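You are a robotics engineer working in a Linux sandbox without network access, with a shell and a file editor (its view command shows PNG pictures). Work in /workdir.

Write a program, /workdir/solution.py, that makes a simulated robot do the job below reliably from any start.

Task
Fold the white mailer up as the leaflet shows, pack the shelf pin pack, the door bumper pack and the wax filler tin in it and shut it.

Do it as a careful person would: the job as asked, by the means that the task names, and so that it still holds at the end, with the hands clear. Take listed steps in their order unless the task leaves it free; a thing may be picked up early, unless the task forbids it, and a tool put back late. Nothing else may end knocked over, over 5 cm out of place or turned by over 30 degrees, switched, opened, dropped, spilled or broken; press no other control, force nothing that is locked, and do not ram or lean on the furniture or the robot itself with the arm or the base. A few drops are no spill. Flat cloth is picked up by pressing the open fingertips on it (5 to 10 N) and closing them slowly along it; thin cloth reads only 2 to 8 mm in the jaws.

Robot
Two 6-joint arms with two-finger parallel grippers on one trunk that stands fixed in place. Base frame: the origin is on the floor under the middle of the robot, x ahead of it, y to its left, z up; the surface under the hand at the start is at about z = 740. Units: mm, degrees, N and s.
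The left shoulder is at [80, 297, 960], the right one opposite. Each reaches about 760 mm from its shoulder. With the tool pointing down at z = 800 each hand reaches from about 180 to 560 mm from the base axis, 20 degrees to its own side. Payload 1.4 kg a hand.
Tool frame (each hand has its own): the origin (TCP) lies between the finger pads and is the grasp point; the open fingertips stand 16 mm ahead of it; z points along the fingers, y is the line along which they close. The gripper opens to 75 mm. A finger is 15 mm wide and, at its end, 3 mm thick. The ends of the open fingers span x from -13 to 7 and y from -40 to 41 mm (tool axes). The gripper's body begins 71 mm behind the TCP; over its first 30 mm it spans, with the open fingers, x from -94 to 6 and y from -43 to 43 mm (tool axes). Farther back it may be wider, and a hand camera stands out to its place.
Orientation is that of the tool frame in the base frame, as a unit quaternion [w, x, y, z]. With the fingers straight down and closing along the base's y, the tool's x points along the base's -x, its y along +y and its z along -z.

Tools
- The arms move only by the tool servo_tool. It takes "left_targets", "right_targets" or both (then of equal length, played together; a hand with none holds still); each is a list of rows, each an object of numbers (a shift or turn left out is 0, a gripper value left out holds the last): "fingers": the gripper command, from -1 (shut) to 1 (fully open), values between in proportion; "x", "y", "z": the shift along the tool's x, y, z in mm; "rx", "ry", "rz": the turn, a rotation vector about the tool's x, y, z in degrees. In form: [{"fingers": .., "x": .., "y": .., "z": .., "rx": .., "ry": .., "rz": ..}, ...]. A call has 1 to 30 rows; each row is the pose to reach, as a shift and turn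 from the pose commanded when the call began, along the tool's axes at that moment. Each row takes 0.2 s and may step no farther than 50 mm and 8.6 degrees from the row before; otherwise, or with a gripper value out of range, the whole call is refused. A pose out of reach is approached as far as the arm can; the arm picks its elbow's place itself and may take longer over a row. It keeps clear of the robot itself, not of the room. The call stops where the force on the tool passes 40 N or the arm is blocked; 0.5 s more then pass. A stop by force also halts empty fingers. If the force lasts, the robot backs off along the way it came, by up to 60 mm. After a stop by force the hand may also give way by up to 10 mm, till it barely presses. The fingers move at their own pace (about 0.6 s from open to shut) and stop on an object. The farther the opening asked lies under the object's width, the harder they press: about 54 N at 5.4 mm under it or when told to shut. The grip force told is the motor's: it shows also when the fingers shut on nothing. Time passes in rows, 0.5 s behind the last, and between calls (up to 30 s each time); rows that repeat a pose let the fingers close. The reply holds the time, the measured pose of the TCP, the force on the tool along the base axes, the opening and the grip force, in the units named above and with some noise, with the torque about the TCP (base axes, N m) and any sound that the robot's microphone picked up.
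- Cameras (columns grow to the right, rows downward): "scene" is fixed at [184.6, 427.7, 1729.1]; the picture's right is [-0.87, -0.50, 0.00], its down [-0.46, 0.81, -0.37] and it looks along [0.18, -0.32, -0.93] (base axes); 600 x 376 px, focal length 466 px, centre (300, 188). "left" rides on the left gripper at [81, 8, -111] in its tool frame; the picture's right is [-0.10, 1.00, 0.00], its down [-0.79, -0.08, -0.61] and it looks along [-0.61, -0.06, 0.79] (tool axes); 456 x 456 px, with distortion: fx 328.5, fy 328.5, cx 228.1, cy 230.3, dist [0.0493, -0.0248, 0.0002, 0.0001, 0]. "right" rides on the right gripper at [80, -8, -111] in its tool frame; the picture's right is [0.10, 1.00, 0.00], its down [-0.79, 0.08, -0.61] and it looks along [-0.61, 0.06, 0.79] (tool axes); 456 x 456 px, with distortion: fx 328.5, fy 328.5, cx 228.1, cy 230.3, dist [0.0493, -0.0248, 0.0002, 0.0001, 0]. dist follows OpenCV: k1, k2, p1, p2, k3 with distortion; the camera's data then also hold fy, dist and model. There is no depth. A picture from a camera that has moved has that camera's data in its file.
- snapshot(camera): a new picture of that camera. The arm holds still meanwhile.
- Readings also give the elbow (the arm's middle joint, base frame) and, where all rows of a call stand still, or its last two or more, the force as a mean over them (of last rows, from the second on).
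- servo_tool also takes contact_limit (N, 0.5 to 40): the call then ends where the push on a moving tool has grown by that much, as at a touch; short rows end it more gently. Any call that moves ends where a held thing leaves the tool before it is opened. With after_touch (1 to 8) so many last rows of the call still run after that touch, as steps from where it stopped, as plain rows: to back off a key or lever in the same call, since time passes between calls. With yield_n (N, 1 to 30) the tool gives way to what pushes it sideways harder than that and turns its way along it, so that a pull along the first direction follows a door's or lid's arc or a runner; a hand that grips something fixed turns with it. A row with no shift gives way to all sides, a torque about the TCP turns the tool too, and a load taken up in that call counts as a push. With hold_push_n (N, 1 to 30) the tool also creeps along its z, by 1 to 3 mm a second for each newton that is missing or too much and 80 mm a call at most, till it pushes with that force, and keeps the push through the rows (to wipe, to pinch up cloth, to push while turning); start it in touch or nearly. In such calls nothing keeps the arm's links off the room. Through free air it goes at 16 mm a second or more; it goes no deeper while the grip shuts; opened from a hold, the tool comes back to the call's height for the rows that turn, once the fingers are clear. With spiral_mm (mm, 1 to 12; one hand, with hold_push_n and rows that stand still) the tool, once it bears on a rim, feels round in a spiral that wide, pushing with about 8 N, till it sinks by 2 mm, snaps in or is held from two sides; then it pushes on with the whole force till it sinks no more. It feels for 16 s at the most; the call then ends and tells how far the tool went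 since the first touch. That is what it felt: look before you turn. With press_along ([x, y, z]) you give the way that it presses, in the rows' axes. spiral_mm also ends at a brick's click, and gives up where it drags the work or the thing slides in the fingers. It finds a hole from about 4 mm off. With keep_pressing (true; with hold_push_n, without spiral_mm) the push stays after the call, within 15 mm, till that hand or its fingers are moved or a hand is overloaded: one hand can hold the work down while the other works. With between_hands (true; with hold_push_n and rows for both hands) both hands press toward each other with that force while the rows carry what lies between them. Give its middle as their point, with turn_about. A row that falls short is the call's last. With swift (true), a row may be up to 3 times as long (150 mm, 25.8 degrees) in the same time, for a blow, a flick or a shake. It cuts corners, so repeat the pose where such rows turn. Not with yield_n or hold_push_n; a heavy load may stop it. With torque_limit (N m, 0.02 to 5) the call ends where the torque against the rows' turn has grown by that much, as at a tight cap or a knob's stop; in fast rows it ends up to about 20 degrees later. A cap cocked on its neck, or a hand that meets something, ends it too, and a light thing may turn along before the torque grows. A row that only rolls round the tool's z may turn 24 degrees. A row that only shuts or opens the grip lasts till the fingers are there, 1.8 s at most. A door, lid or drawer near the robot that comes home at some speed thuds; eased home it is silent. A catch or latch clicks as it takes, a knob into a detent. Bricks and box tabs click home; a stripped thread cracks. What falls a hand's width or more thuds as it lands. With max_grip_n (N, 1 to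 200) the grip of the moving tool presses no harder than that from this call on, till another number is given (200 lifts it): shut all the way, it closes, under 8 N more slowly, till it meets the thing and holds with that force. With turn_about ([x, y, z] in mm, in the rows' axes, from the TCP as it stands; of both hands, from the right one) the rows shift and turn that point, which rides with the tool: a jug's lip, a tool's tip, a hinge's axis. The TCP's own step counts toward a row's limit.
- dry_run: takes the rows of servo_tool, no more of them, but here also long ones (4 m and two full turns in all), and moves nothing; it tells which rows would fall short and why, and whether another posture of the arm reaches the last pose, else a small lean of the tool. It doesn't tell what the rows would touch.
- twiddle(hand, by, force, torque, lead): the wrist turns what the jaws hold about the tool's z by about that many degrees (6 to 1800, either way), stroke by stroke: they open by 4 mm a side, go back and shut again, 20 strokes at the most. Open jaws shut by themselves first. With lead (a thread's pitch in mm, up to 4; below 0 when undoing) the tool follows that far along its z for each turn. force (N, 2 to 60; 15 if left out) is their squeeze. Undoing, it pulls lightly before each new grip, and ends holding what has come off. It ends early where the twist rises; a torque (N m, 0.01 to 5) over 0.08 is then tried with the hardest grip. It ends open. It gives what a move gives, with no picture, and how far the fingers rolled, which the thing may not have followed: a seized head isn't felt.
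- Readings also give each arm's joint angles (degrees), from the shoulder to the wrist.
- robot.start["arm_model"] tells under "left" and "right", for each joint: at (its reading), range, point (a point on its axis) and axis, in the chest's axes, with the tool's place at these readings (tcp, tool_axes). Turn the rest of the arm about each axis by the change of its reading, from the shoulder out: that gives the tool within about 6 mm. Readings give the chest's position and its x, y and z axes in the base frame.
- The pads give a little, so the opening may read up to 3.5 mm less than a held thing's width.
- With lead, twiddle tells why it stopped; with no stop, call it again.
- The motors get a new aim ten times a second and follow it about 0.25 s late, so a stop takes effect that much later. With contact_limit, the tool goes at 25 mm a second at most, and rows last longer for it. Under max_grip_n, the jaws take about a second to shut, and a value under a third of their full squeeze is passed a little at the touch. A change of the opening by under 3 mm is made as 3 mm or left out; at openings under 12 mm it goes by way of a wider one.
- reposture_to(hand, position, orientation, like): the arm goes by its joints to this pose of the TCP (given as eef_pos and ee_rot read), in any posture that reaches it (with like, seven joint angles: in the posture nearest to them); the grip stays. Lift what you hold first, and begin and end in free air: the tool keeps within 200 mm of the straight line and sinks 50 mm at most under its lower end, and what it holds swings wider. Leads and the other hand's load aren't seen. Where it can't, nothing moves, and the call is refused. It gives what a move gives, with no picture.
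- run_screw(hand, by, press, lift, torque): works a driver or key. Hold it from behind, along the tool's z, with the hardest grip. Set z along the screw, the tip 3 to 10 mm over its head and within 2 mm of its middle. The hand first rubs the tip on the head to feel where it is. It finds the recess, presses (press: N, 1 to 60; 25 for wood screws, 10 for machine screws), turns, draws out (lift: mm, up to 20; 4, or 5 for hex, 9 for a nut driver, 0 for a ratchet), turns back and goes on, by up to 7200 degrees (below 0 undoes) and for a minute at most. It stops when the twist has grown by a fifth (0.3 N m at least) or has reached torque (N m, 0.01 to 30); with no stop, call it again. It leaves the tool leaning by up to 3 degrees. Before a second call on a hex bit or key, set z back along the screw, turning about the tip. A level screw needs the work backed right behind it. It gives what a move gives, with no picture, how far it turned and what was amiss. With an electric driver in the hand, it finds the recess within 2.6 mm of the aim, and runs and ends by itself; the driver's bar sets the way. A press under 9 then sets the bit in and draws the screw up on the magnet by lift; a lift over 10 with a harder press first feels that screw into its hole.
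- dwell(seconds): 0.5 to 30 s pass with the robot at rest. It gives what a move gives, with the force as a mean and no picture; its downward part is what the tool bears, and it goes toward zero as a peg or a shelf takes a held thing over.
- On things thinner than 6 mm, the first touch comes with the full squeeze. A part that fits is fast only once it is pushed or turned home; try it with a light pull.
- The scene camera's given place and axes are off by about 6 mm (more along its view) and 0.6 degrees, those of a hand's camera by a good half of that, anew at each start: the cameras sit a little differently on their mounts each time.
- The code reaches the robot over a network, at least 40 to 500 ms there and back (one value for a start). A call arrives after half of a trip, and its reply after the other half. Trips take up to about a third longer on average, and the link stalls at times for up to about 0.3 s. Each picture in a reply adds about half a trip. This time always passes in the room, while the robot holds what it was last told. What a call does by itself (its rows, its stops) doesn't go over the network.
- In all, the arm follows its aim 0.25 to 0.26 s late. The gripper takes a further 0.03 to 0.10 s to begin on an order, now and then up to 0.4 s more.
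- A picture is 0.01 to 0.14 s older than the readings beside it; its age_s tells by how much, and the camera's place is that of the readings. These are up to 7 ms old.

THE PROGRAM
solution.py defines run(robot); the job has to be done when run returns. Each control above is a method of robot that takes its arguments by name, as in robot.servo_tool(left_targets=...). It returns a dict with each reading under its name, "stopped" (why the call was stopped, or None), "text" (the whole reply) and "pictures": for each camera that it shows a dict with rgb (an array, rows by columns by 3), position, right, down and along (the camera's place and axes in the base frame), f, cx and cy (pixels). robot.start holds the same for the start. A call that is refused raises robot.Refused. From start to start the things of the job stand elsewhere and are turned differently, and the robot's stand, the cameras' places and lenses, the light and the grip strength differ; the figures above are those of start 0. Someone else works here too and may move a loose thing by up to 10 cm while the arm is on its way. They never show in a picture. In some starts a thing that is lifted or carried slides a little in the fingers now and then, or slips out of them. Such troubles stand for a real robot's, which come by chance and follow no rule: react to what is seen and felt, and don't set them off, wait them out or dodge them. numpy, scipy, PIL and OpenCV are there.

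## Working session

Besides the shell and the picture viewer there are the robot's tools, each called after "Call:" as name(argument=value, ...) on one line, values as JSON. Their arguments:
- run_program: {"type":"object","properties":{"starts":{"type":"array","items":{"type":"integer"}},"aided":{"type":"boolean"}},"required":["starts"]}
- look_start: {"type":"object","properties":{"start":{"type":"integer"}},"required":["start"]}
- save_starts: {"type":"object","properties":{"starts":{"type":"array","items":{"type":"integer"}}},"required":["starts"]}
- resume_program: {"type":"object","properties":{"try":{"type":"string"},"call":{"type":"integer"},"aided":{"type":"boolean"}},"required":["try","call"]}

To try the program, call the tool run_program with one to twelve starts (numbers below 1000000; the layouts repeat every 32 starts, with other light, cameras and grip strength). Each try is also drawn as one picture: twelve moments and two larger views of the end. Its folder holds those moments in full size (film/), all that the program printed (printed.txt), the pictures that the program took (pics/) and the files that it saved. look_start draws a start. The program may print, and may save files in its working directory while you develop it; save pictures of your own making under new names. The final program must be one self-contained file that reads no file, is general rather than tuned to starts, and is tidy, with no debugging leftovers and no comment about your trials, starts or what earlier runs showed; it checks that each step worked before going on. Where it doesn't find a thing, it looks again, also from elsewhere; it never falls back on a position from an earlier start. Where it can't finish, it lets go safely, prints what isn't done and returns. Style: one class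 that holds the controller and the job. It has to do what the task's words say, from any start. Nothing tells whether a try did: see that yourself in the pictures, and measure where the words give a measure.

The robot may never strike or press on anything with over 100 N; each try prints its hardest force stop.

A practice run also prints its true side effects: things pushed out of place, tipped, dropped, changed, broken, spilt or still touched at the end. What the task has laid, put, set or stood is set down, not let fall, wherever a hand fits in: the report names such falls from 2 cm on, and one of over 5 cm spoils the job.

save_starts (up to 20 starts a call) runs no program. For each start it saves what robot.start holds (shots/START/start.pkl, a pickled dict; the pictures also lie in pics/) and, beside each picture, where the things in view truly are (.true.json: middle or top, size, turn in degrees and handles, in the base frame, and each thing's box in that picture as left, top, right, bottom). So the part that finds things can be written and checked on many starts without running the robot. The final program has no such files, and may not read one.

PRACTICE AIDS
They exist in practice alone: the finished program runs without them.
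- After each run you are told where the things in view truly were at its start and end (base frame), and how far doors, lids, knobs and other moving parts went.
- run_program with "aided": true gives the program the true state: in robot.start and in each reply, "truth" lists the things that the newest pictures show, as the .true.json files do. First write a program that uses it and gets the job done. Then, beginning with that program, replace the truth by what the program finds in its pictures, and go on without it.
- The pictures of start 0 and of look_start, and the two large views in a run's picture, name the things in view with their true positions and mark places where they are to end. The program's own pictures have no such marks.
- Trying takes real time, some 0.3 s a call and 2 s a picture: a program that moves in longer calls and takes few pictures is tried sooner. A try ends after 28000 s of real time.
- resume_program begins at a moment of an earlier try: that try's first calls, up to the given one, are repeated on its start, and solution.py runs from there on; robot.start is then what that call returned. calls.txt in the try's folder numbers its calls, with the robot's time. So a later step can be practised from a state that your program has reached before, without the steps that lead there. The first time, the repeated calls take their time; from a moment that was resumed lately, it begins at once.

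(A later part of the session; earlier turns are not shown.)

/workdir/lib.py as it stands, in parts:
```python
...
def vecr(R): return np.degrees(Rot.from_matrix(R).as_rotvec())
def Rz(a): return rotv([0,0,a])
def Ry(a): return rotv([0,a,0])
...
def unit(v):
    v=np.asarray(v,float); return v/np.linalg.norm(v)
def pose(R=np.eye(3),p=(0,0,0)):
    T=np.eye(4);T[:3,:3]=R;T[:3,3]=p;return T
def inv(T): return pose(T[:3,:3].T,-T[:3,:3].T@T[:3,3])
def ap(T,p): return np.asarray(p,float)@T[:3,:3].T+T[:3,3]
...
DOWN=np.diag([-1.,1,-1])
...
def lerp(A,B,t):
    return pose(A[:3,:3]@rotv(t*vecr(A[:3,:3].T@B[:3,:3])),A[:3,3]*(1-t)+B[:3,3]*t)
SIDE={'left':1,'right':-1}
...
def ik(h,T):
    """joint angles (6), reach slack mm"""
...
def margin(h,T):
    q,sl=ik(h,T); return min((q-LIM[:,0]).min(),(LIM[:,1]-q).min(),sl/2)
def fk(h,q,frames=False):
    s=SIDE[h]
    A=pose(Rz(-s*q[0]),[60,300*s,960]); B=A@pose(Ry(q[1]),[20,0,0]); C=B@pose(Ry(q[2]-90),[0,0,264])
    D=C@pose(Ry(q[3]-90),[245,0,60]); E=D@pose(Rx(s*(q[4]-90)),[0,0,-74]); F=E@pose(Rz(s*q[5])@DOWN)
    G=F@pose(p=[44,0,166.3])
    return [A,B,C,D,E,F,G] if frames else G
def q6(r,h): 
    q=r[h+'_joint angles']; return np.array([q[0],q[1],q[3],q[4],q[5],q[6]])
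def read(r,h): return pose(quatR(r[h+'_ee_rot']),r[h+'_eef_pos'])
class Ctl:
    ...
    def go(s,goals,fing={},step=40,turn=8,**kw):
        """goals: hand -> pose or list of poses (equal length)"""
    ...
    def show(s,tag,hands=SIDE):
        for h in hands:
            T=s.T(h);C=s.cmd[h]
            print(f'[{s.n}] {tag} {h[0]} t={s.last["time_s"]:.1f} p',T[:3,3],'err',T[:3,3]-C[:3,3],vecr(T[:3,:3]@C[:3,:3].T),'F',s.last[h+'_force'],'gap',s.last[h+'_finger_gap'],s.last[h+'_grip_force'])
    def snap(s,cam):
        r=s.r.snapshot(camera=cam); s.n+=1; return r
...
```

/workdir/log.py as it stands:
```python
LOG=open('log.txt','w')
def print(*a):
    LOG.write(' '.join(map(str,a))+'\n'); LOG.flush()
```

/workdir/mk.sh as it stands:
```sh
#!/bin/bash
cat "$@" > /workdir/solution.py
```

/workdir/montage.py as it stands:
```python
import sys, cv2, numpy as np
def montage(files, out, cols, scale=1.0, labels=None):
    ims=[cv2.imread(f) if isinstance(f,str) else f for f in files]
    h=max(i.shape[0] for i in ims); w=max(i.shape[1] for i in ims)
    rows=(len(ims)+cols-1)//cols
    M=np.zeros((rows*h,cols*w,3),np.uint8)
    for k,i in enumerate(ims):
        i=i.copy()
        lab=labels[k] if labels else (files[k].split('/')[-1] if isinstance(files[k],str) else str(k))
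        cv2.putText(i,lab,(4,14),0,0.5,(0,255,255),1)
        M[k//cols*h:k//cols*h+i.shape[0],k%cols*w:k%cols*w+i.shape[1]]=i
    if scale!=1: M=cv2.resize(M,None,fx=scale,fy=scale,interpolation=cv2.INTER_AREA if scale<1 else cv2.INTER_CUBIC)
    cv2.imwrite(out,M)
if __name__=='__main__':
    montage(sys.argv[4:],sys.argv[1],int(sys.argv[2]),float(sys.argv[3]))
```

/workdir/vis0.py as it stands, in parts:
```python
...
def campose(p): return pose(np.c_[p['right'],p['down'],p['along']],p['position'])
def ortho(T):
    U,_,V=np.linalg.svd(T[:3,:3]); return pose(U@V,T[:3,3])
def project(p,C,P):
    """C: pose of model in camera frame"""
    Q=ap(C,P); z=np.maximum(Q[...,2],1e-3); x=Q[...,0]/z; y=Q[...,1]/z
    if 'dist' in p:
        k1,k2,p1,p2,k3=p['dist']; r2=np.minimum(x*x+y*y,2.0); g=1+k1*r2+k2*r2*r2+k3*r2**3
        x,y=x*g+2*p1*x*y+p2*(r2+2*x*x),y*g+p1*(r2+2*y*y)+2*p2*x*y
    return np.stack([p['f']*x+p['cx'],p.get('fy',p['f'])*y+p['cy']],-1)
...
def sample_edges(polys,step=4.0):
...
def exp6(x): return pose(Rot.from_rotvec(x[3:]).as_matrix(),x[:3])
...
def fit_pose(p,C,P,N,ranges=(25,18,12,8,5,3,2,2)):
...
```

View /workdir/v/a.png

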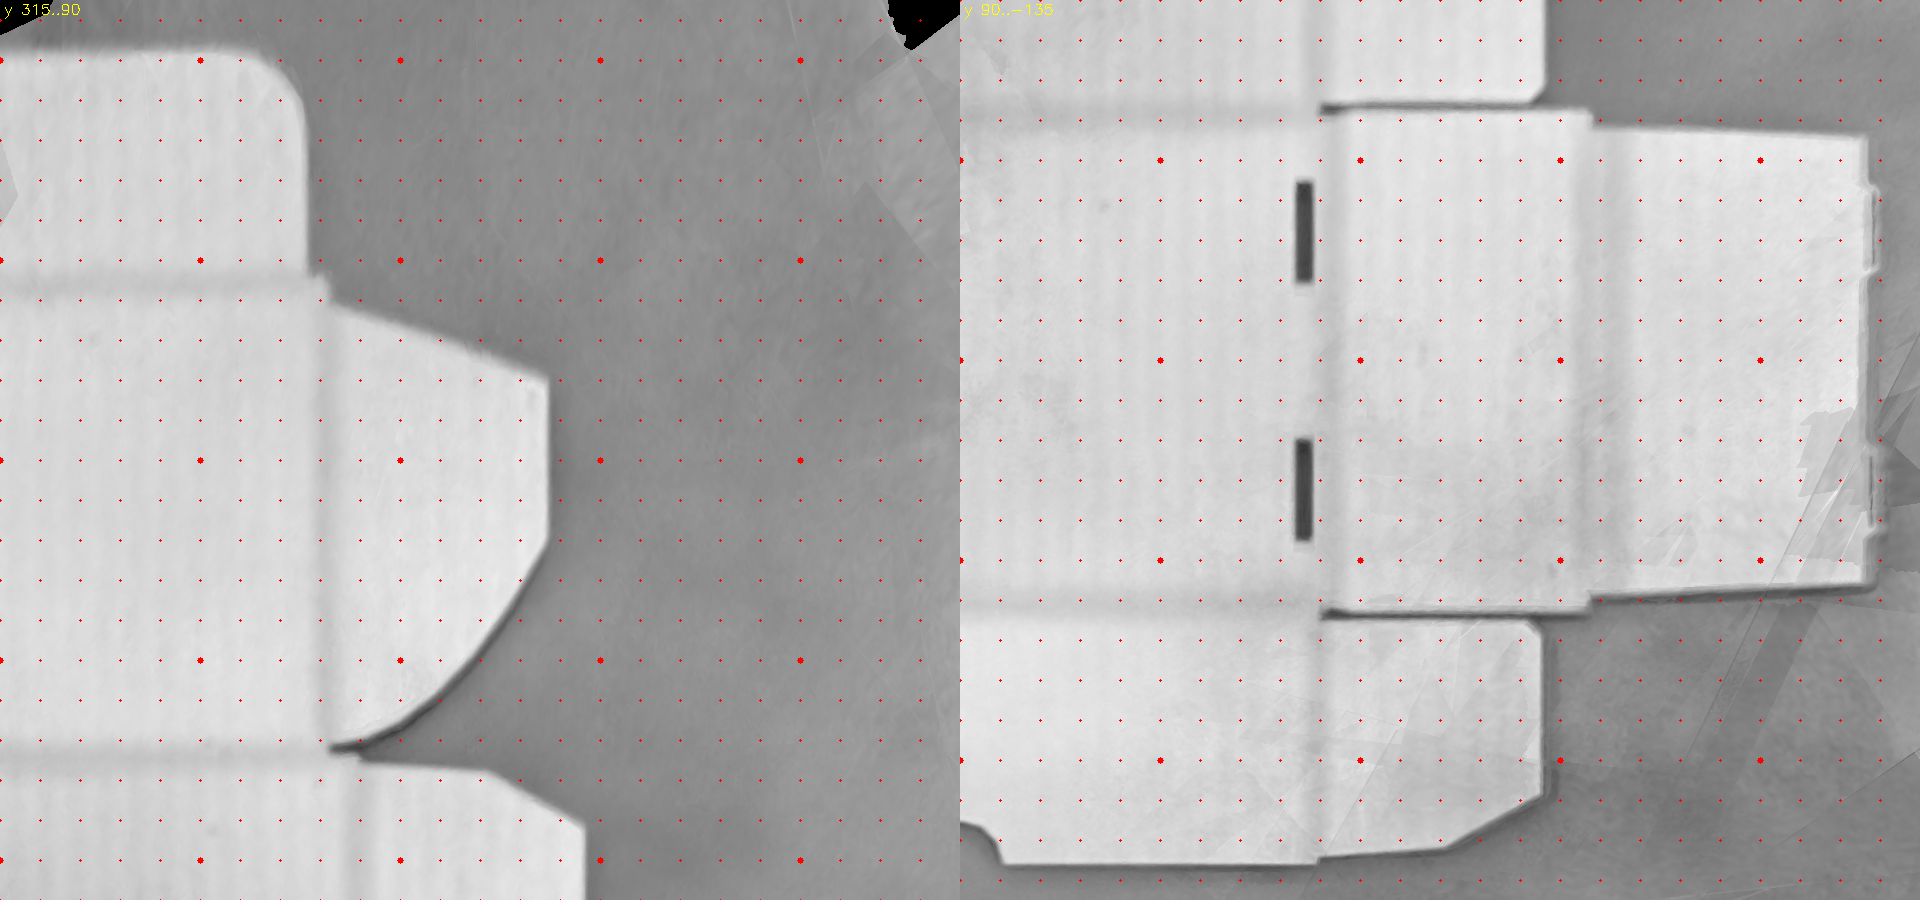

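```bash
cd /workdir; cat >> vis0.py <<'E'
OUT=[[(11,-125.8),(89,-125.8)],[(91,-124.4),(121.5,-122),(145.6,-108.7),(145.6,-68)],[(147,-62.3),(157,-62.3)],[(160,-58.5),(226.3,-55.7),(226.3,-46)],[(226.3,-19),(226.3,19)],[(226.3,46),(226.3,55.7),(160,58.5)],[(157,62.3),(147,62.3)],[(145.6,68),(145.6,108.7),(121.5,122),(100,123.7)],
 [(100,134),(110,142),(120,153.5),(130,168.5),(137,180),(137,220.5),(84,239.2)],[(77,248),(76.2,283)],[(56,302.6),(0,302.6)],[(84,20),(84,44.5)],[(88.2,44.5),(88.2,20)],[(84,-44.5),(84,-20)],[(88.2,-20),(88.2,-44.5)]]
CAM={'left':None,'right':None}
E
cat > t2.py <<'E'
from vis0 import *
from scipy.optimize import least_squares
D=pickle.load(open('runs/004_start18/d.pkl','rb'))
B=pose(Rz(-90.3),[444.4,116,743])
P,N=sample_edges(OUT)
obs=[];prev=None;OFF=[]
for i,d in enumerate(D):
  if d['tag']=='pic':
    p=d['r']['pictures']['left']; r=D[i-1]['r']
    C0=inv(ortho(campose(p)))@B@pose(Rz(-6),[5,-5,0])
    C,ok,off,uv,dark=fit_pose(p,C0,P,N)
    sc=np.linalg.norm(project(p,C,P+N)-uv,axis=1)
    OFF.append(np.where(ok&(abs(off)<1.5),off/sc,np.nan))
    ok&=abs(off)<1.2
    n2=project(p,C,P+np.cross([0,0,1],N)*0.5)-uv; n2=np.c_[n2[:,1],-n2[:,0]]; n2/=np.linalg.norm(n2,axis=1)[:,None]
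    n2*=np.sign(((project(p,C,P+N*.5)-uv)*n2).sum(1))[:,None]
    T=read(r,'left'); M=inv(T)@ortho(campose(p))
    if not obs: M0=M; print(M.round(4).tolist())
    q=ik('left',ortho(campose(p))@inv(M0))[0]; qc=ik('left',D[i-1]['cmd']['left'])[0]
    obs.append(dict(p=p,C=C,P=P[ok],n=n2[ok],uv=(uv+n2*off[:,None])[ok],q=q,qc=qc))
O=np.nanmedian(OFF,0); k=0
for poly in OUT:
    n=len(sample_edges([poly])[0]); print(poly[0],poly[-1],np.round(O[k:k+n:2][::2],1),np.round(O[k+1:k+n:2][::2],1)); k+=n
pickle.dump((obs,M0),open('v/obs.pkl','wb'))
E
python3 t2.py 2>/dev/null | cut -c1-220
cat > t3.py <<'E'
from vis0 import *
from scipy.optimize import least_squares
np.set_printoptions(precision=2)
obs,M0=pickle.load(open('v/obs.pkl','rb'))
B=pose(Rz(-90.3),[444.4,116,743])
def grav(h,q):
    F=fk(h,q,True); s=SIDE[h]
    ms=[(1.24,ap(F[1],[0,0,132]),1),(0.85,ap(F[2],[120,0,54]),2),(0.46,ap(F[3],[0,0,-55]),3),(0.35,ap(F[4],[0,0,0]),4),(0.75,ap(F[5],[10,0,70]),5)]
    ax=[-s*F[0][:3,2],F[1][:3,1],F[2][:3,1],F[3][:3,1],s*F[4][:3,0],-s*F[5][:3,2]]
    return np.array([sum(np.cross(c-F[j][:3,3],[0,0,-9.81*m])@ax[j] for m,c,k in ms if k>=j)/1000 for j in range(6)])
for o in obs: o['g']=grav('left',o['q']); o['d']=np.tanh((o['qc']-o['q'])/0.2)
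def model(x,o,use):
    dq=x[:6]+use[0]*x[18:24]*o['g']+use[1]*x[24:30]*o['d']+use[2]*x[30:36]*np.tanh(o['g']/0.1)
    return inv(fk('left',o['q']+dq)@M0@exp6(x[6:12]*[1,1,1,.01745,.01745,.01745]))@B@exp6(x[12:18]*[1,1,1,.01745,.01745,.01745])
sig=np.r_[[2]*6,[3]*3,[.4]*3,[.5,.5,.2,.02,.02,.3],[.5]*6,[1]*6,[1]*6]
for use in [(0,0,0),(1,0,0),(0,1,0),(1,1,0),(1,0,1),(1,1,1)]:
    def res(x):
        return np.concatenate([((project(o['p'],model(x,o,use),o['P'])-o['uv'])*o['n']).sum(1)[::2] for o in obs]+[x/sig*2])
    s=least_squares(res,np.zeros(36)); x=s.x
    print(use,np.std(s.fun).round(3)); print(x.reshape(6,6))
    e=[ap(inv(model(x,o,use))@inv(M0),[0,0,16])-ap(inv(o['C'])@inv(M0),[0,0,16]) for o in obs]; print('tip err',np.std(e,0),np.abs(e).max(0))
print(np.array([o['g'] for o in obs[:5]]))
E
python3 t3.py
```

```text
[[-0.0967, -0.7872, -0.609, 81.0757], [0.9953, -0.0764, -0.0592, 8.3045], [0.0001, -0.6119, 0.7909, -111.0169], [0.0, 0.0, 0.0, 1.0]]
(11, -125.8) (89, -125.8) [-0.  -0.   0.  -0.   0.  -0.   0.   0.   0.  -0.2] [-0.   0.   0.   0.  -0.  -0.   0.1  0.1  0.1  0.1]
(91, -124.4) (145.6, -68) [-0.6 -0.5 -0.4 -0.3 -0.4 -0.4 -0.4  0.4  0.3  0.4  0.4  0.3] [-0.5 -0.4 -0.3 -0.2 -0.4 -0.4 -0.3  0.2  0.2  0.2  0.2  0.2]
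(147, -62.3) (157, -62.3) [0.5] [0.4]
(160, -58.5) (226.3, -46) [ 0.3  0.3  0.2  0.1  0.1 -0.  -0.  -0.  -0.2] [ 0.2  0.2  0.2  0.1  0.1  0.1  0.   0.  -0.1]
(226.3, -19) (226.3, 19) [-0.1 -0.1 -0.2  0.1 -0.1] [-0.1 -0.1  0.   0.  -0. ]
(226.3, 46) (160, 58.5) [-0.2 -0.2 -0.  -0.  -0.1 -0.   0.1 -0.  -0. ] [ 0.  -0.   0.   0.1  0.1  0.2  0.1  0.1 -0. ]
(157, 62.3) (147, 62.3) [0.1] [0.5]
(145.6, 68) (100, 123.7) [ 0.4  0.3  0.6  0.6  0.4 -0.1 -0.1 -0.1 -0.   0.1 -0.1] [ 0.4  0.5  0.5  0.5  0.5 -0.1 -0.1 -0.1 -0.1 -0.1 -0.2]
(100, 134) (84, 239.2) [-0.4 -0.1  0.   0.1  0.6  0.4  0.2  0.1  0.1  0.2  0.1 -0.2 -0.8 -0.6 -0.5 -0.7 -0.6 -1.2 -1.1] [-0.1 -0.1  0.   0.1  0.4  0.3  0.1 -0.  -0.  -0.  -0.  -0.1 -0.7 -0.8 -0.6 -0.6 -0.7 -0.8 -0.8]
(77, 248) (76.2, 283) [-0.   0.2  0.4  0.5] [-0.1 -0.1  0.1  0.3]
(56, 302.6) (0, 302.6) [0.7 0.9 0.8 0.8 0.8 0.8 0.3] [0.4 0.4 0.4 0.8 0.4 0.4 0.3]
(84, 20) (84, 44.5) [-0.1 -0.1 -0.1] [-0.1 -0.2 -0.2]
(88.2, 44.5) (88.2, 20) [-0.  -0.  -0.1] [ 0. -0. -0.]
(84, -44.5) (84, -20) [-0.2 -0.2 -0.2] [-0.2 -0.2 -0.2]
(88.2, -20) (88.2, -44.5) [ 0.1 -0.   0. ] [-0.  -0.1 -0. ]
(0, 0, 0) 1.324
[[-0.9   0.07  0.6  -0.88 -1.3   5.07]
 [-0.84 -0.69  1.65 -0.3   0.28  0.  ]
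 [ 0.74  1.13 -0.21 -0.06 -0.06  0.48]
 [ 0.    0.    0.    0.    0.    0.  ]
 [ 0.    0.    0.    0.    0.    0.  ]
 [ 0.    0.    0.    0.    0.    0.  ]]
tip err [1.32 1.02 1.14] [2.85 3.84 2.67]
(1, 0, 0) 1.147
[[-0.96 -2.06  1.28 -1.24 -1.36  5.07]
 [-0.41 -1.48  4.11 -0.02  0.24 -0.05]
 [-0.05 -0.63  0.04 -0.06 -0.06  0.59]
 [ 0.    0.1   0.11  0.27  0.81  0.16]
 [ 0.    0.    0.    0.    0.    0.  ]
 [ 0.    0.    0.    0.    0.    0.  ]]
tip err [1.07 1.05 1.24] [3.   3.86 2.82]
(0, 1, 0) 1.0
[[-0.84  0.16  0.4  -0.81 -1.27  5.06]
 [-0.44 -0.93  1.76 -0.29  0.24 -0.05]
 [ 1.05  1.76  0.04 -0.05 -0.05  0.5 ]
 [ 0.    0.   -0.   -0.    0.    0.  ]
 [-0.2  -0.   -0.02  0.01 -0.03 -0.04]
 [ 0.    0.    0.    0.    0.    0.  ]]
tip err [1.07 0.92 1.13] [2.13 3.54 2.33]
(1, 1, 0) 0.857
[[-0.91 -1.64  0.77 -1.   -1.32  5.04]
 [-0.22 -2.22  4.19 -0.14  0.21 -0.08]
 [ 0.42  0.37  0.09 -0.05 -0.06  0.58]
 [ 0.    0.09  0.11  0.3   1.07  0.11]
 [-0.17 -0.02 -0.   -0.01 -0.05 -0.08]
 [ 0.    0.    0.    0.    0.    0.  ]]
tip err [0.9  0.92 1.19] [2.79 3.51 2.55]
(1, 0, 1) 1.122
[[-0.96 -1.76  0.86 -1.11 -1.37  5.01]
 [-0.33 -2.06  4.68 -0.02  0.25 -0.04]
 [-0.09 -0.67  0.05 -0.05 -0.06  0.52]
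 [ 0.    0.11  0.14  0.02 -0.14  0.01]
 [ 0.    0.    0.   -0.    0.    0.  ]
 [ 0.   -0.44  0.21  0.14  0.15  0.45]]
tip err [1.05 1.02 1.27] [2.71 3.81 3.01]
(1, 1, 1) 0.824
[[-0.9  -1.42  0.5  -0.88 -1.33  4.99]
 [-0.15 -2.82  4.8  -0.12  0.21 -0.08]
 [ 0.38  0.34  0.08 -0.05 -0.05  0.52]
 [-0.    0.1   0.12  0.1  -0.2   0.01]
 [-0.18 -0.01 -0.    0.   -0.04 -0.06]
 [-0.   -0.35  0.13  0.13  0.2   0.41]]
tip err [0.88 0.9  1.2 ] [2.92 3.48 2.72]
[[ 0.    6.8   4.9   0.54 -0.08  0.02]
 [ 0.    5.77  4.94  0.5  -0.05 -0.01]
 [ 0.   10.51  4.93  0.2  -0.03  0.01]
 [ 0.    8.19  4.72  0.4   0.04 -0.01]
 [ 0.    8.51  4.94  0.34 -0.04  0.01]]
```

```bash
cd /workdir
cat > t4.py <<'E'
from vis0 import *
from montage import *
D=pickle.load(open('runs/004_start18/d.pkl','rb'))
G=[d['r']['pictures']['right']['rgb'] for d in D if d['tag']=='g']
def up(im,x0,x1,y0,y1,s,gam=0.55): return cv2.resize((255*(im[y0:y1,x0:x1,::-1]/255.)**gam).astype(np.uint8),None,fx=s,fy=s,interpolation=cv2.INTER_CUBIC)
ims=[up(g,185,315,255,385,3.6) for g in G[:6]]
PP=[d['r']['pictures']['left'] for d in D if d['tag']=='pic']
obs,M0=pickle.load(open('v/obs.pkl','rb'))
for k,x0 in [(4,90),(15,160)]:
    p=PP[k]; im=up(p['rgb'],x0,x0+130,170,300,3.6)
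    for P in [(0,0,0),(0,0,16),(7,0,16),(-13,0,16),(7,-37.5,16),(-13,-37.5,16),(0,-37.5,0),(0,-37.5,16)]:
        uv=(project(p,inv(M0),np.array(P,float))-[x0,170]+.5)*3.6; cv2.circle(im,tuple(uv.astype(int)),2,(0,0,255),-1)
    ims.append(im)
montage(ims,'v/a.png',4)
E
python3 t4.py
```

```text
(no output)
```

View /workdir/v/a.png

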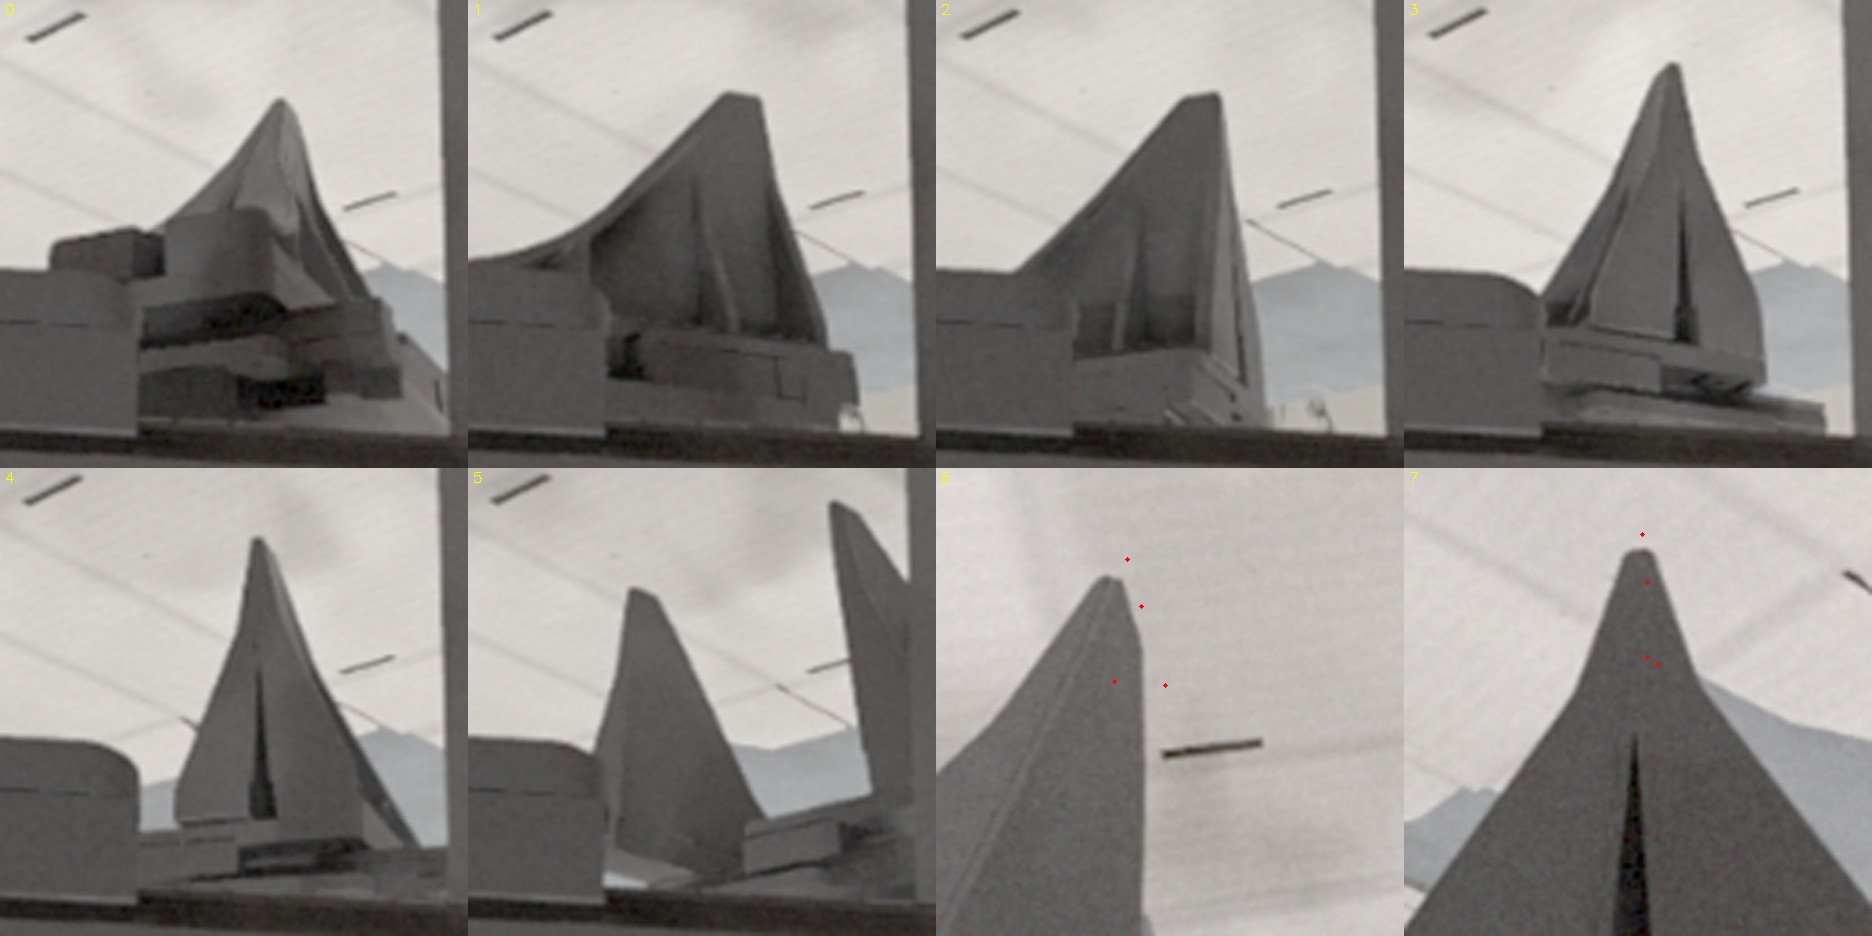

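```bash
cd /workdir; python3 - <<'E'
s=open('vis0.py').read()
s=s.replace("[(91,-124.4),(121.5,-122),(145.6,-108.7),(145.6,-68)]","[(91,-123.9),(121.5,-121.7),(145.9,-108.2),(145.9,-68)]").replace("[(145.6,68),(145.6,108.7),(121.5,122),(100,123.7)]","[(145.9,68),(145.9,108.2),(121.5,121.7),(100,123.3)]")
s=s.replace("(137,220.5),(84,239.2)","(137,219.8),(84,238.4)").replace("(56,302.6),(0,302.6)","(56,303.2),(0,303.2)").replace("62.3","62.7").replace("58.5","58.7").replace("(84,20),(84,44.5)","(83.8,20),(83.8,44.5)").replace("(84,-44.5),(84,-20)","(83.8,-44.5),(83.8,-20)")
open('vis0.py','w').write(s)
E
cat > ex/e3.py <<'E'
def campose(at,dist,tilt,az,roll=0):
    R=Rz(az)@Ry(-tilt)@Rz(roll)@DOWN
    al=R@unit([-0.61,0,0.79]); cp=np.array(at)-al*dist
    return pose(R,cp-R@[81,0,-111])
def run(robot):
    c=Ctl(robot); D=[]
    rng=np.random.default_rng(1)
    def rec(tag,h,pic=None):
        r=dict(c.last)
        if pic: r['pictures']=c.snap(pic)['pictures']
        D.append(dict(tag=tag,h=h,cmd={k:v.copy() for k,v in c.cmd.items()},r=r))
    t0=time.time()
    c.go({'left':pose(DOWN,[300,380,950])})
    k=0
    while k<8:
        T=campose([rng.uniform(400,620),rng.uniform(0,120),740],rng.uniform(230,400),rng.uniform(-30,25),rng.uniform(10,60),rng.uniform(-60,60))
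        if margin('right',T)<5 or T[2,3]<790 or T[0,3]>600 or T[2,3]-T[2,2]*111-81*abs(T[2,0])<800: continue
        if min(margin('right',lerp(c.cmd['right'],T,t)) for t in np.linspace(0,1,8))<2: continue
        c.go({'right':T},{'right':[1,-1][k%2]}); rec('pic','right','right'); k+=1
        print(time.time()-t0,c.last['time_s'])
    # finger silhouettes: right camera looks from low and near at the left fingers
    c.go({'right':pose(Rz(45)@Ry(0)@DOWN,[330,-60,830])},{'right':1}); rec('x','right')
    c.go({'left':pose(Rz(-25-90)@DOWN,[400,200,850])},{'left':-1})
    for roll in [-95,-60,-25,10,45]:
        c.go({'left':pose(Rz(-25+roll)@DOWN,[400,45,765])},{'left':-1}); print(c.last['text'][-200:] if 'short' in c.last['text'] else 'ok')
        rec('g','left','right')
        print(time.time()-t0,c.last['time_s'])
    # what a fall short and a contact stop tell
    c.go({'left':pose(Rz(-25)@DOWN,[400,200,800])})
    r=c.go({'left':pose(Rz(-25)@DOWN,[400,200,750])},contact_limit=5); print(r['text']); c.show('touch',['left'])
    r=robot.dwell(seconds=1); print(r['left_eef_pos'],r['left_force'])
    r=robot.servo_tool(left_targets=[{'z':-20},{'z':-40}]); print(r['left_eef_pos'],r['left_force'])
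    r=robot.servo_tool(left_targets=[{'x':-45*k} for k in range(1,7)]); print(r['text'])
    r=robot.servo_tool(left_targets=[{'x':45*k} for k in range(1,3)]); print(r['left_eef_pos'],r['left_force'])
    pickle.dump(D,open('d.pkl','wb'))
E
./mk.sh lib.py log.py ex/e3.py
```

```text
(no output)
```

Call:
run_program(starts=[18])

```text
start 18: the program ran to its end; ended at 54 s after 35 calls; force stops 0; side effects: none; picture: runs/005_start18/film.png
truly, at the start (base frame, mm): white mailer middle [444.0, 116.0, 741.0], turned -90.0 degrees; shelf pin pack middle [561.0, -162.0, 749.0], turned 156.0 degrees; white mailer inside top [448.0, 116.0, 743.0], turned -90.0 degrees; door bumper pack middle [611.0, -77.0, 748.0], turned -87.0 degrees; wax filler tin middle [370.0, -177.0, 749.0], turned -148.0 degrees; white mailer front wall middle [351.0, 116.0, 741.0], turned to 0.0 degrees (shut 90.0, open 0.0); white mailer left front ear middle [352.0, 234.0, 741.0], turned to -0.0 degrees (shut 90.0, open 0.0); white mailer right front ear middle [351.0, -1.0, 741.0], turned to -0.0 degrees (shut 90.0, open 0.0); white mailer right inner wall middle [443.0, -81.0, 741.0], turned to 0.0 degrees (shut 90.0, open 0.0); white mailer right wall top middle [443.0, -46.0, 741.0], turned to 0.0 degrees (shut 90.0, open 0.0); white mailer right outer wall middle [444.0, -10.0, 741.0], turned to 0.0 degrees (shut 90.0, open 0.0); white mailer left outer wall middle [445.0, 242.0, 741.0], turned to 0.0 degrees (shut 90.0, open 0.0); white mailer left wall top middle [445.0, 278.0, 741.0], turned to 0.0 degrees (shut 90.0, open 0.0); black liner middle [500.0, -235.0, 747.0], turned 0.0 degrees; white mailer left inner wall middle [446.0, 313.0, 741.0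], turned to 0.0 degrees (shut 90.0, open 0.0); white mailer back wall middle [539.0, 115.0, 741.0], turned to -0.0 degrees (shut 90.0, open 0.0)
truly, at the end (base frame, mm): white mailer middle [444.0, 116.0, 741.0], turned -90.0 degrees; shelf pin pack middle [561.0, -162.0, 749.0], turned 156.0 degrees; white mailer inside top [448.0, 116.0, 743.0], turned -90.0 degrees; door bumper pack middle [611.0, -77.0, 748.0], turned -87.0 degrees; wax filler tin middle [370.0, -177.0, 749.0], turned -148.0 degrees; white mailer left wall top middle [445.0, 278.0, 741.0], turned to 0.0 degrees (shut 90.0, open 0.0); white mailer left inner wall middle [446.0, 313.0, 741.0], turned to 0.0 degrees (shut 90.0, open 0.0); white mailer left outer wall middle [445.0, 242.0, 741.0], turned to 0.0 degrees (shut 90.0, open 0.0); white mailer right front ear middle [351.0, -1.0, 741.0], turned to -0.0 degrees (shut 90.0, open 0.0); white mailer left front ear middle [352.0, 234.0, 741.0], turned to -0.0 degrees (shut 90.0, open 0.0); white mailer right wall top middle [443.0, -46.0, 741.0], turned to 0.0 degrees (shut 90.0, open 0.0); white mailer left back ear middle [538.0, 233.0, 741.0], turned to 0.0 degrees (shut 90.0, open 0.0); white mailer right inner wall middle [443.0, -81.0, 741.0], turned to 0.0 degrees (shut 90.0, open 0.0); white mailer right outer wall middle [444.0, -10.0, 741.0], turned to 0.0 degrees (shut 90.0, open 0.0); white mailer front wall middle [351.0, 116.0, 741.0], turned to 0.0 degrees (shut 90.0, open 0.0); white mailer back wall middle [539.0, 115.0, 741.0], turned to -0.0 degrees (shut 90.0, open 0.0)
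truly, parts that move: white mailer front wall turns from 90 (shut) to 0 (open) degrees: 0 at the start, 0 to 0 on the way, 0 at the end; white mailer left front ear turns from 90 (shut) to 0 (open) degrees: -0 at the start, -0 to -0 on the way, -0 at the end; white mailer right front ear turns from 90 (shut) to 0 (open) degrees: -0 at the start, -0 to -0 on the way, -0 at the end; white mailer right inner wall turns from 90 (shut) to 0 (open) degrees: 0 at the start, 0 to 0 on the way, 0 at the end; white mailer right wall top turns from 90 (shut) to 0 (open) degrees: 0 at the start, 0 to 0 on the way, 0 at the end; white mailer right outer wall turns from 90 (shut) to 0 (open) degrees: 0 at the start, 0 to 0 on the way, 0 at the end; white mailer left outer wall turns from 90 (shut) to 0 (open) degrees: 0 at the start, 0 to 0 on the way, 0 at the end; white mailer left wall top turns from 90 (shut) to 0 (open) degrees: 0 at the start, 0 to 0 on the way, 0 at the end
```

```bash
cd /workdir; grep -v '^right_\|^chest' runs/005*/log.txt
```

```text
5.175803184509277 4.7
10.148535013198853 8.4
13.5950345993042 11.0
16.803459405899048 13.3
20.000908851623535 15.6
23.25426411628723 18.1
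26.070326805114746 20.2
28.69243288040161 23.0
]
left joints allow a turn about the tool's z of: [30.0, -210.0]
35.93120241165161 31.2
ok
38.89117503166199 33.8
ok
41.735414028167725 36.4
ok
44.03691792488098 39.1
ok
46.39819931983948 41.8
time_s: 47.5
left_eef_pos: [392.2, 305.1, 816.6]
left_ee_rot: [0.006, 0.185, 0.983, 0.002]
left_force: [0.1, -0.3, 0.5]
left_torque: [-0.01, 0.0, 0.02]
left_finger_gap: 0.0
left_grip_force: 37.3
left_joint angles: [1.7, 30.5, 0.0, 104.3, 44.4, 90.2, -19.6]
left_elbow: [213.9, 295.0, 1187.0]
left joints allow a turn about the tool's z of: [100.0, -140.0]
[31] touch l t=47.5 p [392.2 305.1 816.6] err [ -7.8 105.1  66.6] [ 0.1 -0.7  3.7] F [0.1, -0.3, 0.5] gap 0.0 37.3
[392.0, 305.1, 816.5] [0.5, -0.7, 0.8]
[385.9, 305.6, 843.6] [0.3, -0.6, -1.5]
time_s: 52.7
left_eef_pos: [530.9, 248.5, 847.8]
left_ee_rot: [-0.007, 0.188, 0.982, 0.0]
left_force: [-1.0, -0.4, 0.4]
left_torque: [0.02, -0.02, -0.08]
left_finger_gap: 0.0
left_grip_force: 36.6
left_joint angles: [7.6, 73.1, 0.0, 19.1, 88.7, 90.1, -14.1]
left_elbow: [329.9, 263.9, 1036.8]
left hand out of reach, approached as far as the arm can: row 4 (row 4: joint 4 at its end (1 is at the shoulder); short by 24.0 mm and 0.0 degrees)
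left joints allow a turn about the tool's z of: [100.0, -130.0]
[450.0, 278.7, 841.7] [4.4, -0.3, -1.0]
```

```bash
cd /workdir; python3 -c "
from lib import *
D=pickle.load(open('runs/005_start18/d.pkl','rb'))
for d in D:
  r=d['r']
  for k in r:
    if 'hand' in k: print(d['tag'],k,r[k],r['left_eef_pos'],q6(r,'left'),r['right_eef_pos'],q6(r,'right'))
D=pickle.load(open('runs/004_start18/d.pkl','rb'))
E=[];TT=[]
def jac(h,q):
    T=fk(h,q); J=[]
    for j in range(6):
        U=fk(h,q+np.eye(6)[j]*.01); J.append(np.r_[(U[:3,3]-T[:3,3])/1000,np.radians(vecr(U[:3,:3]@T[:3,:3].T))]/np.radians(.01))
    return np.array(J).T
for d in D:
  if d['tag'] in('move','s','dw'):
    r=d['r'];qc=ik('left',d['cmd']['left'])[0]; q=ik('left',read(r,'left'))[0]
    E.append(np.radians(qc-q)); TT.append(jac('left',q).T@np.r_[r['left_force'],r['left_torque']])
E=np.array(E);TT=np.array(TT)
for j in range(6):
    a=np.polyfit(E[:,j],TT[:,j],1); print(j,a.round(2).tolist(),np.std(TT[:,j]-np.polyval(a,E[:,j])).round(3),np.std(TT[:,j]).round(3))
"
```

```text
g left hand out of reach, approached as far as the arm can row 2 (row 2: the arm would meet the other arm; short by 15.0 mm and 0.0 degrees) [397.2, 150.7, 826.9] [ 30.7  29.6 103.2  47.6  89.9 -86.3] [327.0, -58.8, 825.8] [42.4 36.8 91.8 52.2 89.8 -2.4]
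0 [-11.81, 0.0] 0.222 0.228
1 [7.27, 0.12] 0.439 0.449
2 [-76.41, -0.01] 0.548 0.86
3 [44.59, 0.12] 0.517 0.597
4 [0.14, 0.03] 0.107 0.107
5 [-3.95, -0.01] 0.053 0.059
```

```bash
cd /workdir
cat > t5.py <<'E'
from vis0 import *
from scipy.optimize import least_squares
np.set_printoptions(precision=3)
B=pose(Rz(-90.3),[444.4,116,743])
P,N=sample_edges(OUT)
def getobs(p,h,r,cmd,B0):
    best=None
    for a in(-6,0,6):
        C0=inv(ortho(campose(p)))@B0@pose(Rz(a))
        C,ok,off,uv,dark=fit_pose(p,C0,P,N); ok&=abs(off)<1.0
        if best is None or ok.sum()>best[1].sum(): best=C,ok,off,uv
    C,ok,off,uv=best
    n2=project(p,C,P+np.cross([0,0,1],N)*0.5)-uv; n2=np.c_[n2[:,1],-n2[:,0]]; n2/=np.linalg.norm(n2,axis=1)[:,None]
    n2*=np.sign(((project(p,C,P+N*.5)-uv)*n2).sum(1))[:,None]
    T=read(r,h); M=inv(T)@ortho(campose(p))
    q=ik(h,T)[0]; qc=ik(h,cmd)[0]
    return dict(p=p,C=C,P=P[ok],n=n2[ok],uv=(uv+n2*off[:,None])[ok],q=q,d=np.tanh((qc-q)/0.2),M=M,h=h)
obs={'left':[],'right':[]}
D=pickle.load(open('runs/004_start18/d.pkl','rb'))
for i,d in enumerate(D):
    if d['tag']=='pic': obs['left'].append(getobs(d['r']['pictures']['left'],'left',D[i-1]['r'],d['cmd']['left'],B))
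D=pickle.load(open('runs/005_start18/d.pkl','rb'))
for i,d in enumerate(D):
    if d['tag']=='pic': obs['right'].append(getobs(d['r']['pictures']['right'],'right',d['r'],d['cmd']['right'],B))
u=np.array([1,1,1,.01745,.01745,.01745])
for h in obs:
    M0=obs[h][0]['M']; print([len(o['P']) for o in obs[h]],M0.round(4).tolist())
    def model(x,o): return inv(fk(h,o['q']+x[:6]+x[12:18]*o['d'])@M0@exp6(x[6:12]*u))@B
    sig=np.r_[[2]*6,[3]*3,[.4]*3,[.3]+[.01]*5]
    def res(x): return np.concatenate([((project(o['p'],model(x,o),o['P'])-o['uv'])*o['n']).sum(1)[::2] for o in obs[h]]+[x/sig*2])
    s=least_squares(res,np.zeros(18),loss='soft_l1'); print(h,np.std(s.fun),s.x.reshape(3,6).round(2).tolist())
    for o in obs[h][:2]:
        g=cv2.GaussianBlur(o['p']['rgb'].mean(2),(0,0),.7)
        print(project(o['p'],inv(M0@exp6(s.x[6:12]*u)),np.array([[4,0,16],[4,-38.5,16],[4,38.5,16.]])).round(1).tolist())
E
python3 t5.py
```

```text
[182, 275, 104, 145, 131, 103, 114, 228, 69, 254, 95, 282, 135, 154, 144, 135, 100, 189, 230, 130, 173, 155] [[-0.0967, -0.7872, -0.609, 81.0757], [0.9953, -0.0764, -0.0592, 8.3045], [0.0001, -0.6119, 0.7909, -111.0169], [0.0, 0.0, 0.0, 1.0]]
left 1.3107492365847289 [[-0.88, -0.17, 0.88, -0.96, -1.3, 4.78], [-0.11, -0.08, 1.8, -0.2, 0.11, 0.03], [-0.13, 0.0, -0.04, 0.03, -0.05, -0.06]]
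[[225.9, 192.4], [140.7, 199.4], [313.7, 184.9]]
[[225.9, 192.4], [140.7, 199.4], [313.7, 184.9]]
[130, 227, 210, 245, 215, 289, 166, 163] [[0.0973, -0.7874, -0.6088, 80.3483], [0.9953, 0.077, 0.0594, -7.7008], [0.0001, -0.6116, 0.7911, -111.9538], [0.0, 0.0, 0.0, 1.0]]
right 0.9863166702873946 [[-0.14, 0.73, 1.02, -2.23, -1.24, -2.73], [-0.24, 8.46, -7.17, 0.02, -0.3, -0.29], [-0.08, -0.0, 0.08, -0.0, -0.01, -0.0]]
[[231.1, 175.4], [148.7, 167.6], [311.3, 182.6]]
[[231.1, 175.4], [148.7, 167.6], [311.3, 182.6]]
```

```bash
cd /workdir; cat >> vis0.py <<'E'
def find_tip(p,guess):
    """apex of the dark finger near guess"""
    S=4; x0,y0=int(guess[0])-20,int(guess[1])-22
    g=p['rgb'][y0:y0+48,x0:x0+41].astype(np.float32).mean(2)
    g=cv2.resize(cv2.GaussianBlur(g,(0,0),.5),None,fx=S,fy=S,interpolation=cv2.INTER_CUBIC)
    lo=np.percentile(g[-10*S:],12); hi=np.median(g[:14*S])
    if hi<lo*1.5+10: return None
    n,lab=cv2.connectedComponents(cv2.morphologyEx((g<(lo+hi)/2).astype(np.uint8),cv2.MORPH_OPEN,np.ones((7,7))))
    b=lab[-1][lab[-1]>0]
    if not len(b): return None
    ys,xs=np.nonzero(lab==np.bincount(b).argmax()); t=ys.min()
    w=[(ys==t+k*S).sum()/S for k in(3,10)]
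    return np.array([x0+(xs[ys<t+2*S].mean()+.5)/S-.5,y0+t/S-.5]),w
def ray(p,uv):
    K=np.array([[p['f'],0,p['cx']],[0,p.get('fy',p['f']),p['cy']],[0,0,1]])
    n=cv2.undistortPoints(np.asarray(uv,float).reshape(-1,1,2),K,np.asarray(p.get('dist',np.zeros(5)),float)).reshape(-1,2)
    return np.c_[n,np.ones(len(n))]
E
cat > t6.py <<'E'
from vis0 import *
np.set_printoptions(precision=1)
def tip3(p,M,y):
    t=find_tip(p,project(p,inv(M),np.array([4,y,16.])))
    if t is None: return [np.nan]*6
    r=M[:3,:3]@ray(p,t[0])[0]; P=M[:3,3]+r*(16-M[2,3])/r[2]; return np.r_[t[0],P[:2],t[1]]
for h in SIDE:
    A=[];Ms=[]
    for s in range(32):
        d=pickle.load(open(f'shots/{s}/start.pkl','rb')); p=d['pictures'][h]; M=inv(read(d,h))@ortho(campose(p))
        A.append(np.r_[tip3(p,M,-38.5),tip3(p,M,38.5)]); Ms.append(np.r_[M[:3,3],M[:3,2]*100,p['f'],p['cx'],p['cy']])
        if s in(0,1,2,18): print(s,A[-1],Ms[-1])
    A=np.array(A); ok=(A[:,4]<9)&(A[:,10]<9)&(A[:,5]<16)&(A[:,11]<16)
    print(h,ok.sum(),np.nanmean(A[ok],0),np.nanstd(A[ok],0),np.std(Ms,0)); print('span',(A[ok,9]-A[ok,3]).mean(),(A[ok,9]-A[ok,3]).std(),(A[ok,8]-A[ok,2]).std())
for run,h in [('004','left'),('005','right')]:
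    D=pickle.load(open(f'runs/{run}_start18/d.pkl','rb')); k=0
    d0=pickle.load(open(f'shots/18/start.pkl','rb')); M=inv(read(d0,h))@ortho(campose(d0['pictures'][h]))
    for d in [d for d in D if d['tag']=='pic'][:6]:
        p=d['r']['pictures'][h]; print(h,tip3(p,M,0) if k%2 else np.r_[tip3(p,M,-38.5),tip3(p,M,38.5)]); k+=1
E
python3 t6.py
```

```text
0 [133.  187.5  10.6 -41.   12.   19.8 307.3 162.5  15.3  35.3   3.2   3.2] [  80.8    7.8 -111.4  -60.9   -5.7   79.1  328.5  228.1  230.3]
1 [128.6 176.5  16.2 -41.6   4.5   4.5 332.  167.5  12.   45.6   6.2  16.8] [  81.     8.1 -111.3  -61.    -6.    79.   328.5  228.1  230.3]
2 [146.1 193.5   6.1 -36.3   8.8  15.8 322.7 178.2   6.3  42.2   9.2  16. ] [  80.2    7.9 -111.5  -61.1   -5.8   79.   328.5  228.1  230.3]
18 [136.8 199.8   4.  -40.7   9.2  16.2 316.4 184.2   4.3  40.1   9.   15.2] [  80.5    8.4 -111.3  -60.9   -5.8   79.1  328.5  228.1  230.3]
left 2 [140.9 197.6   4.6 -38.6   8.5  15.8 315.4 182.8   4.7  39.5   8.6  15. ] [3.3 0.4 0.1 1.2 0.  0.  2.8 0.  0.  0.8 0.1 0.2] [0.3 0.3 0.2 0.1 0.1 0.1 0.  0.  0. ]
span 78.11627911208436 0.3947132804792801 0.17563203085721568
0 [122.1 168.2  11.1 -46.7   1.2   1.8 316.7 200.    3.7  40.1   9.2  16.2] [  80.7   -8.4 -111.3  -61.1    6.2   79.   328.5  228.1  230.3]
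1 [124.7 160.5  14.3 -45.2   6.2   6.2 321.8 190.5   8.1  41.2   9.5  17. ] [  80.2   -7.9 -111.7  -61.     5.9   79.   328.5  228.1  230.3]
2 [139.3 161.5  14.8 -39.2  14.8  13.2 317.2 192.8   7.2  39.4  10.   17.5] [  80.6   -8.1 -111.7  -61.     6.    79.   328.5  228.1  230.3]
18 [142.8 175.    9.1 -38.3   8.2  14.5 316.  190.    9.   38.3   9.   16.2] [  80.7   -8.2 -111.6  -60.8    6.    79.1  328.5  228.1  230.3]
right 4 [136.9 180.6   5.7 -40.6   7.   11.6 313.7 188.5   9.3  37.5   6.8  10.5] [ 6.3 12.   5.8  2.5  2.5  5.  10.9 13.6  7.1  3.5  2.   4.5] [0.3 0.2 0.2 0.1 0.1 0.1 0.  0.  0. ]
span 78.08453510590806 2.4457750489025245 5.537756703930263
left [136.6 199.5   4.2 -40.7   9.2  16.5 316.2 184.2   4.3  40.    9.   15.2]
left [225.  192.    4.3  -0.3   9.5  14.2]
left [136.8 199.5   4.2 -40.7   9.2  16.8 316.3 184.2   4.3  40.1   9.5  15.5]
left [225.  192.    4.3  -0.3   9.8  14.8]
left [137.5 199.5   4.1 -40.3   9.2  16.2 315.7 184.2   4.4  39.8   9.2  15. ]
left [225.  192.    4.3  -0.3   9.8  14.5]
right [142.8 175.    9.1 -38.3   8.8  15.  316.  190.    9.   38.3   9.   16.2]
right [230.3 182.8   9.1  -0.2   8.8  13.8]
right [142.9 175.    9.1 -38.2   9.   15.5 316.5 189.8   9.2  38.5   8.2  15.2]
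right [230.7 183.    8.9  -0.    8.8  13.8]
right [143.4 175.    9.1 -38.    8.5  14.8 315.5 190.    9.   38.    9.   16.5]
right [230.8 182.8   9.1   0.    9.2  14.5]
```

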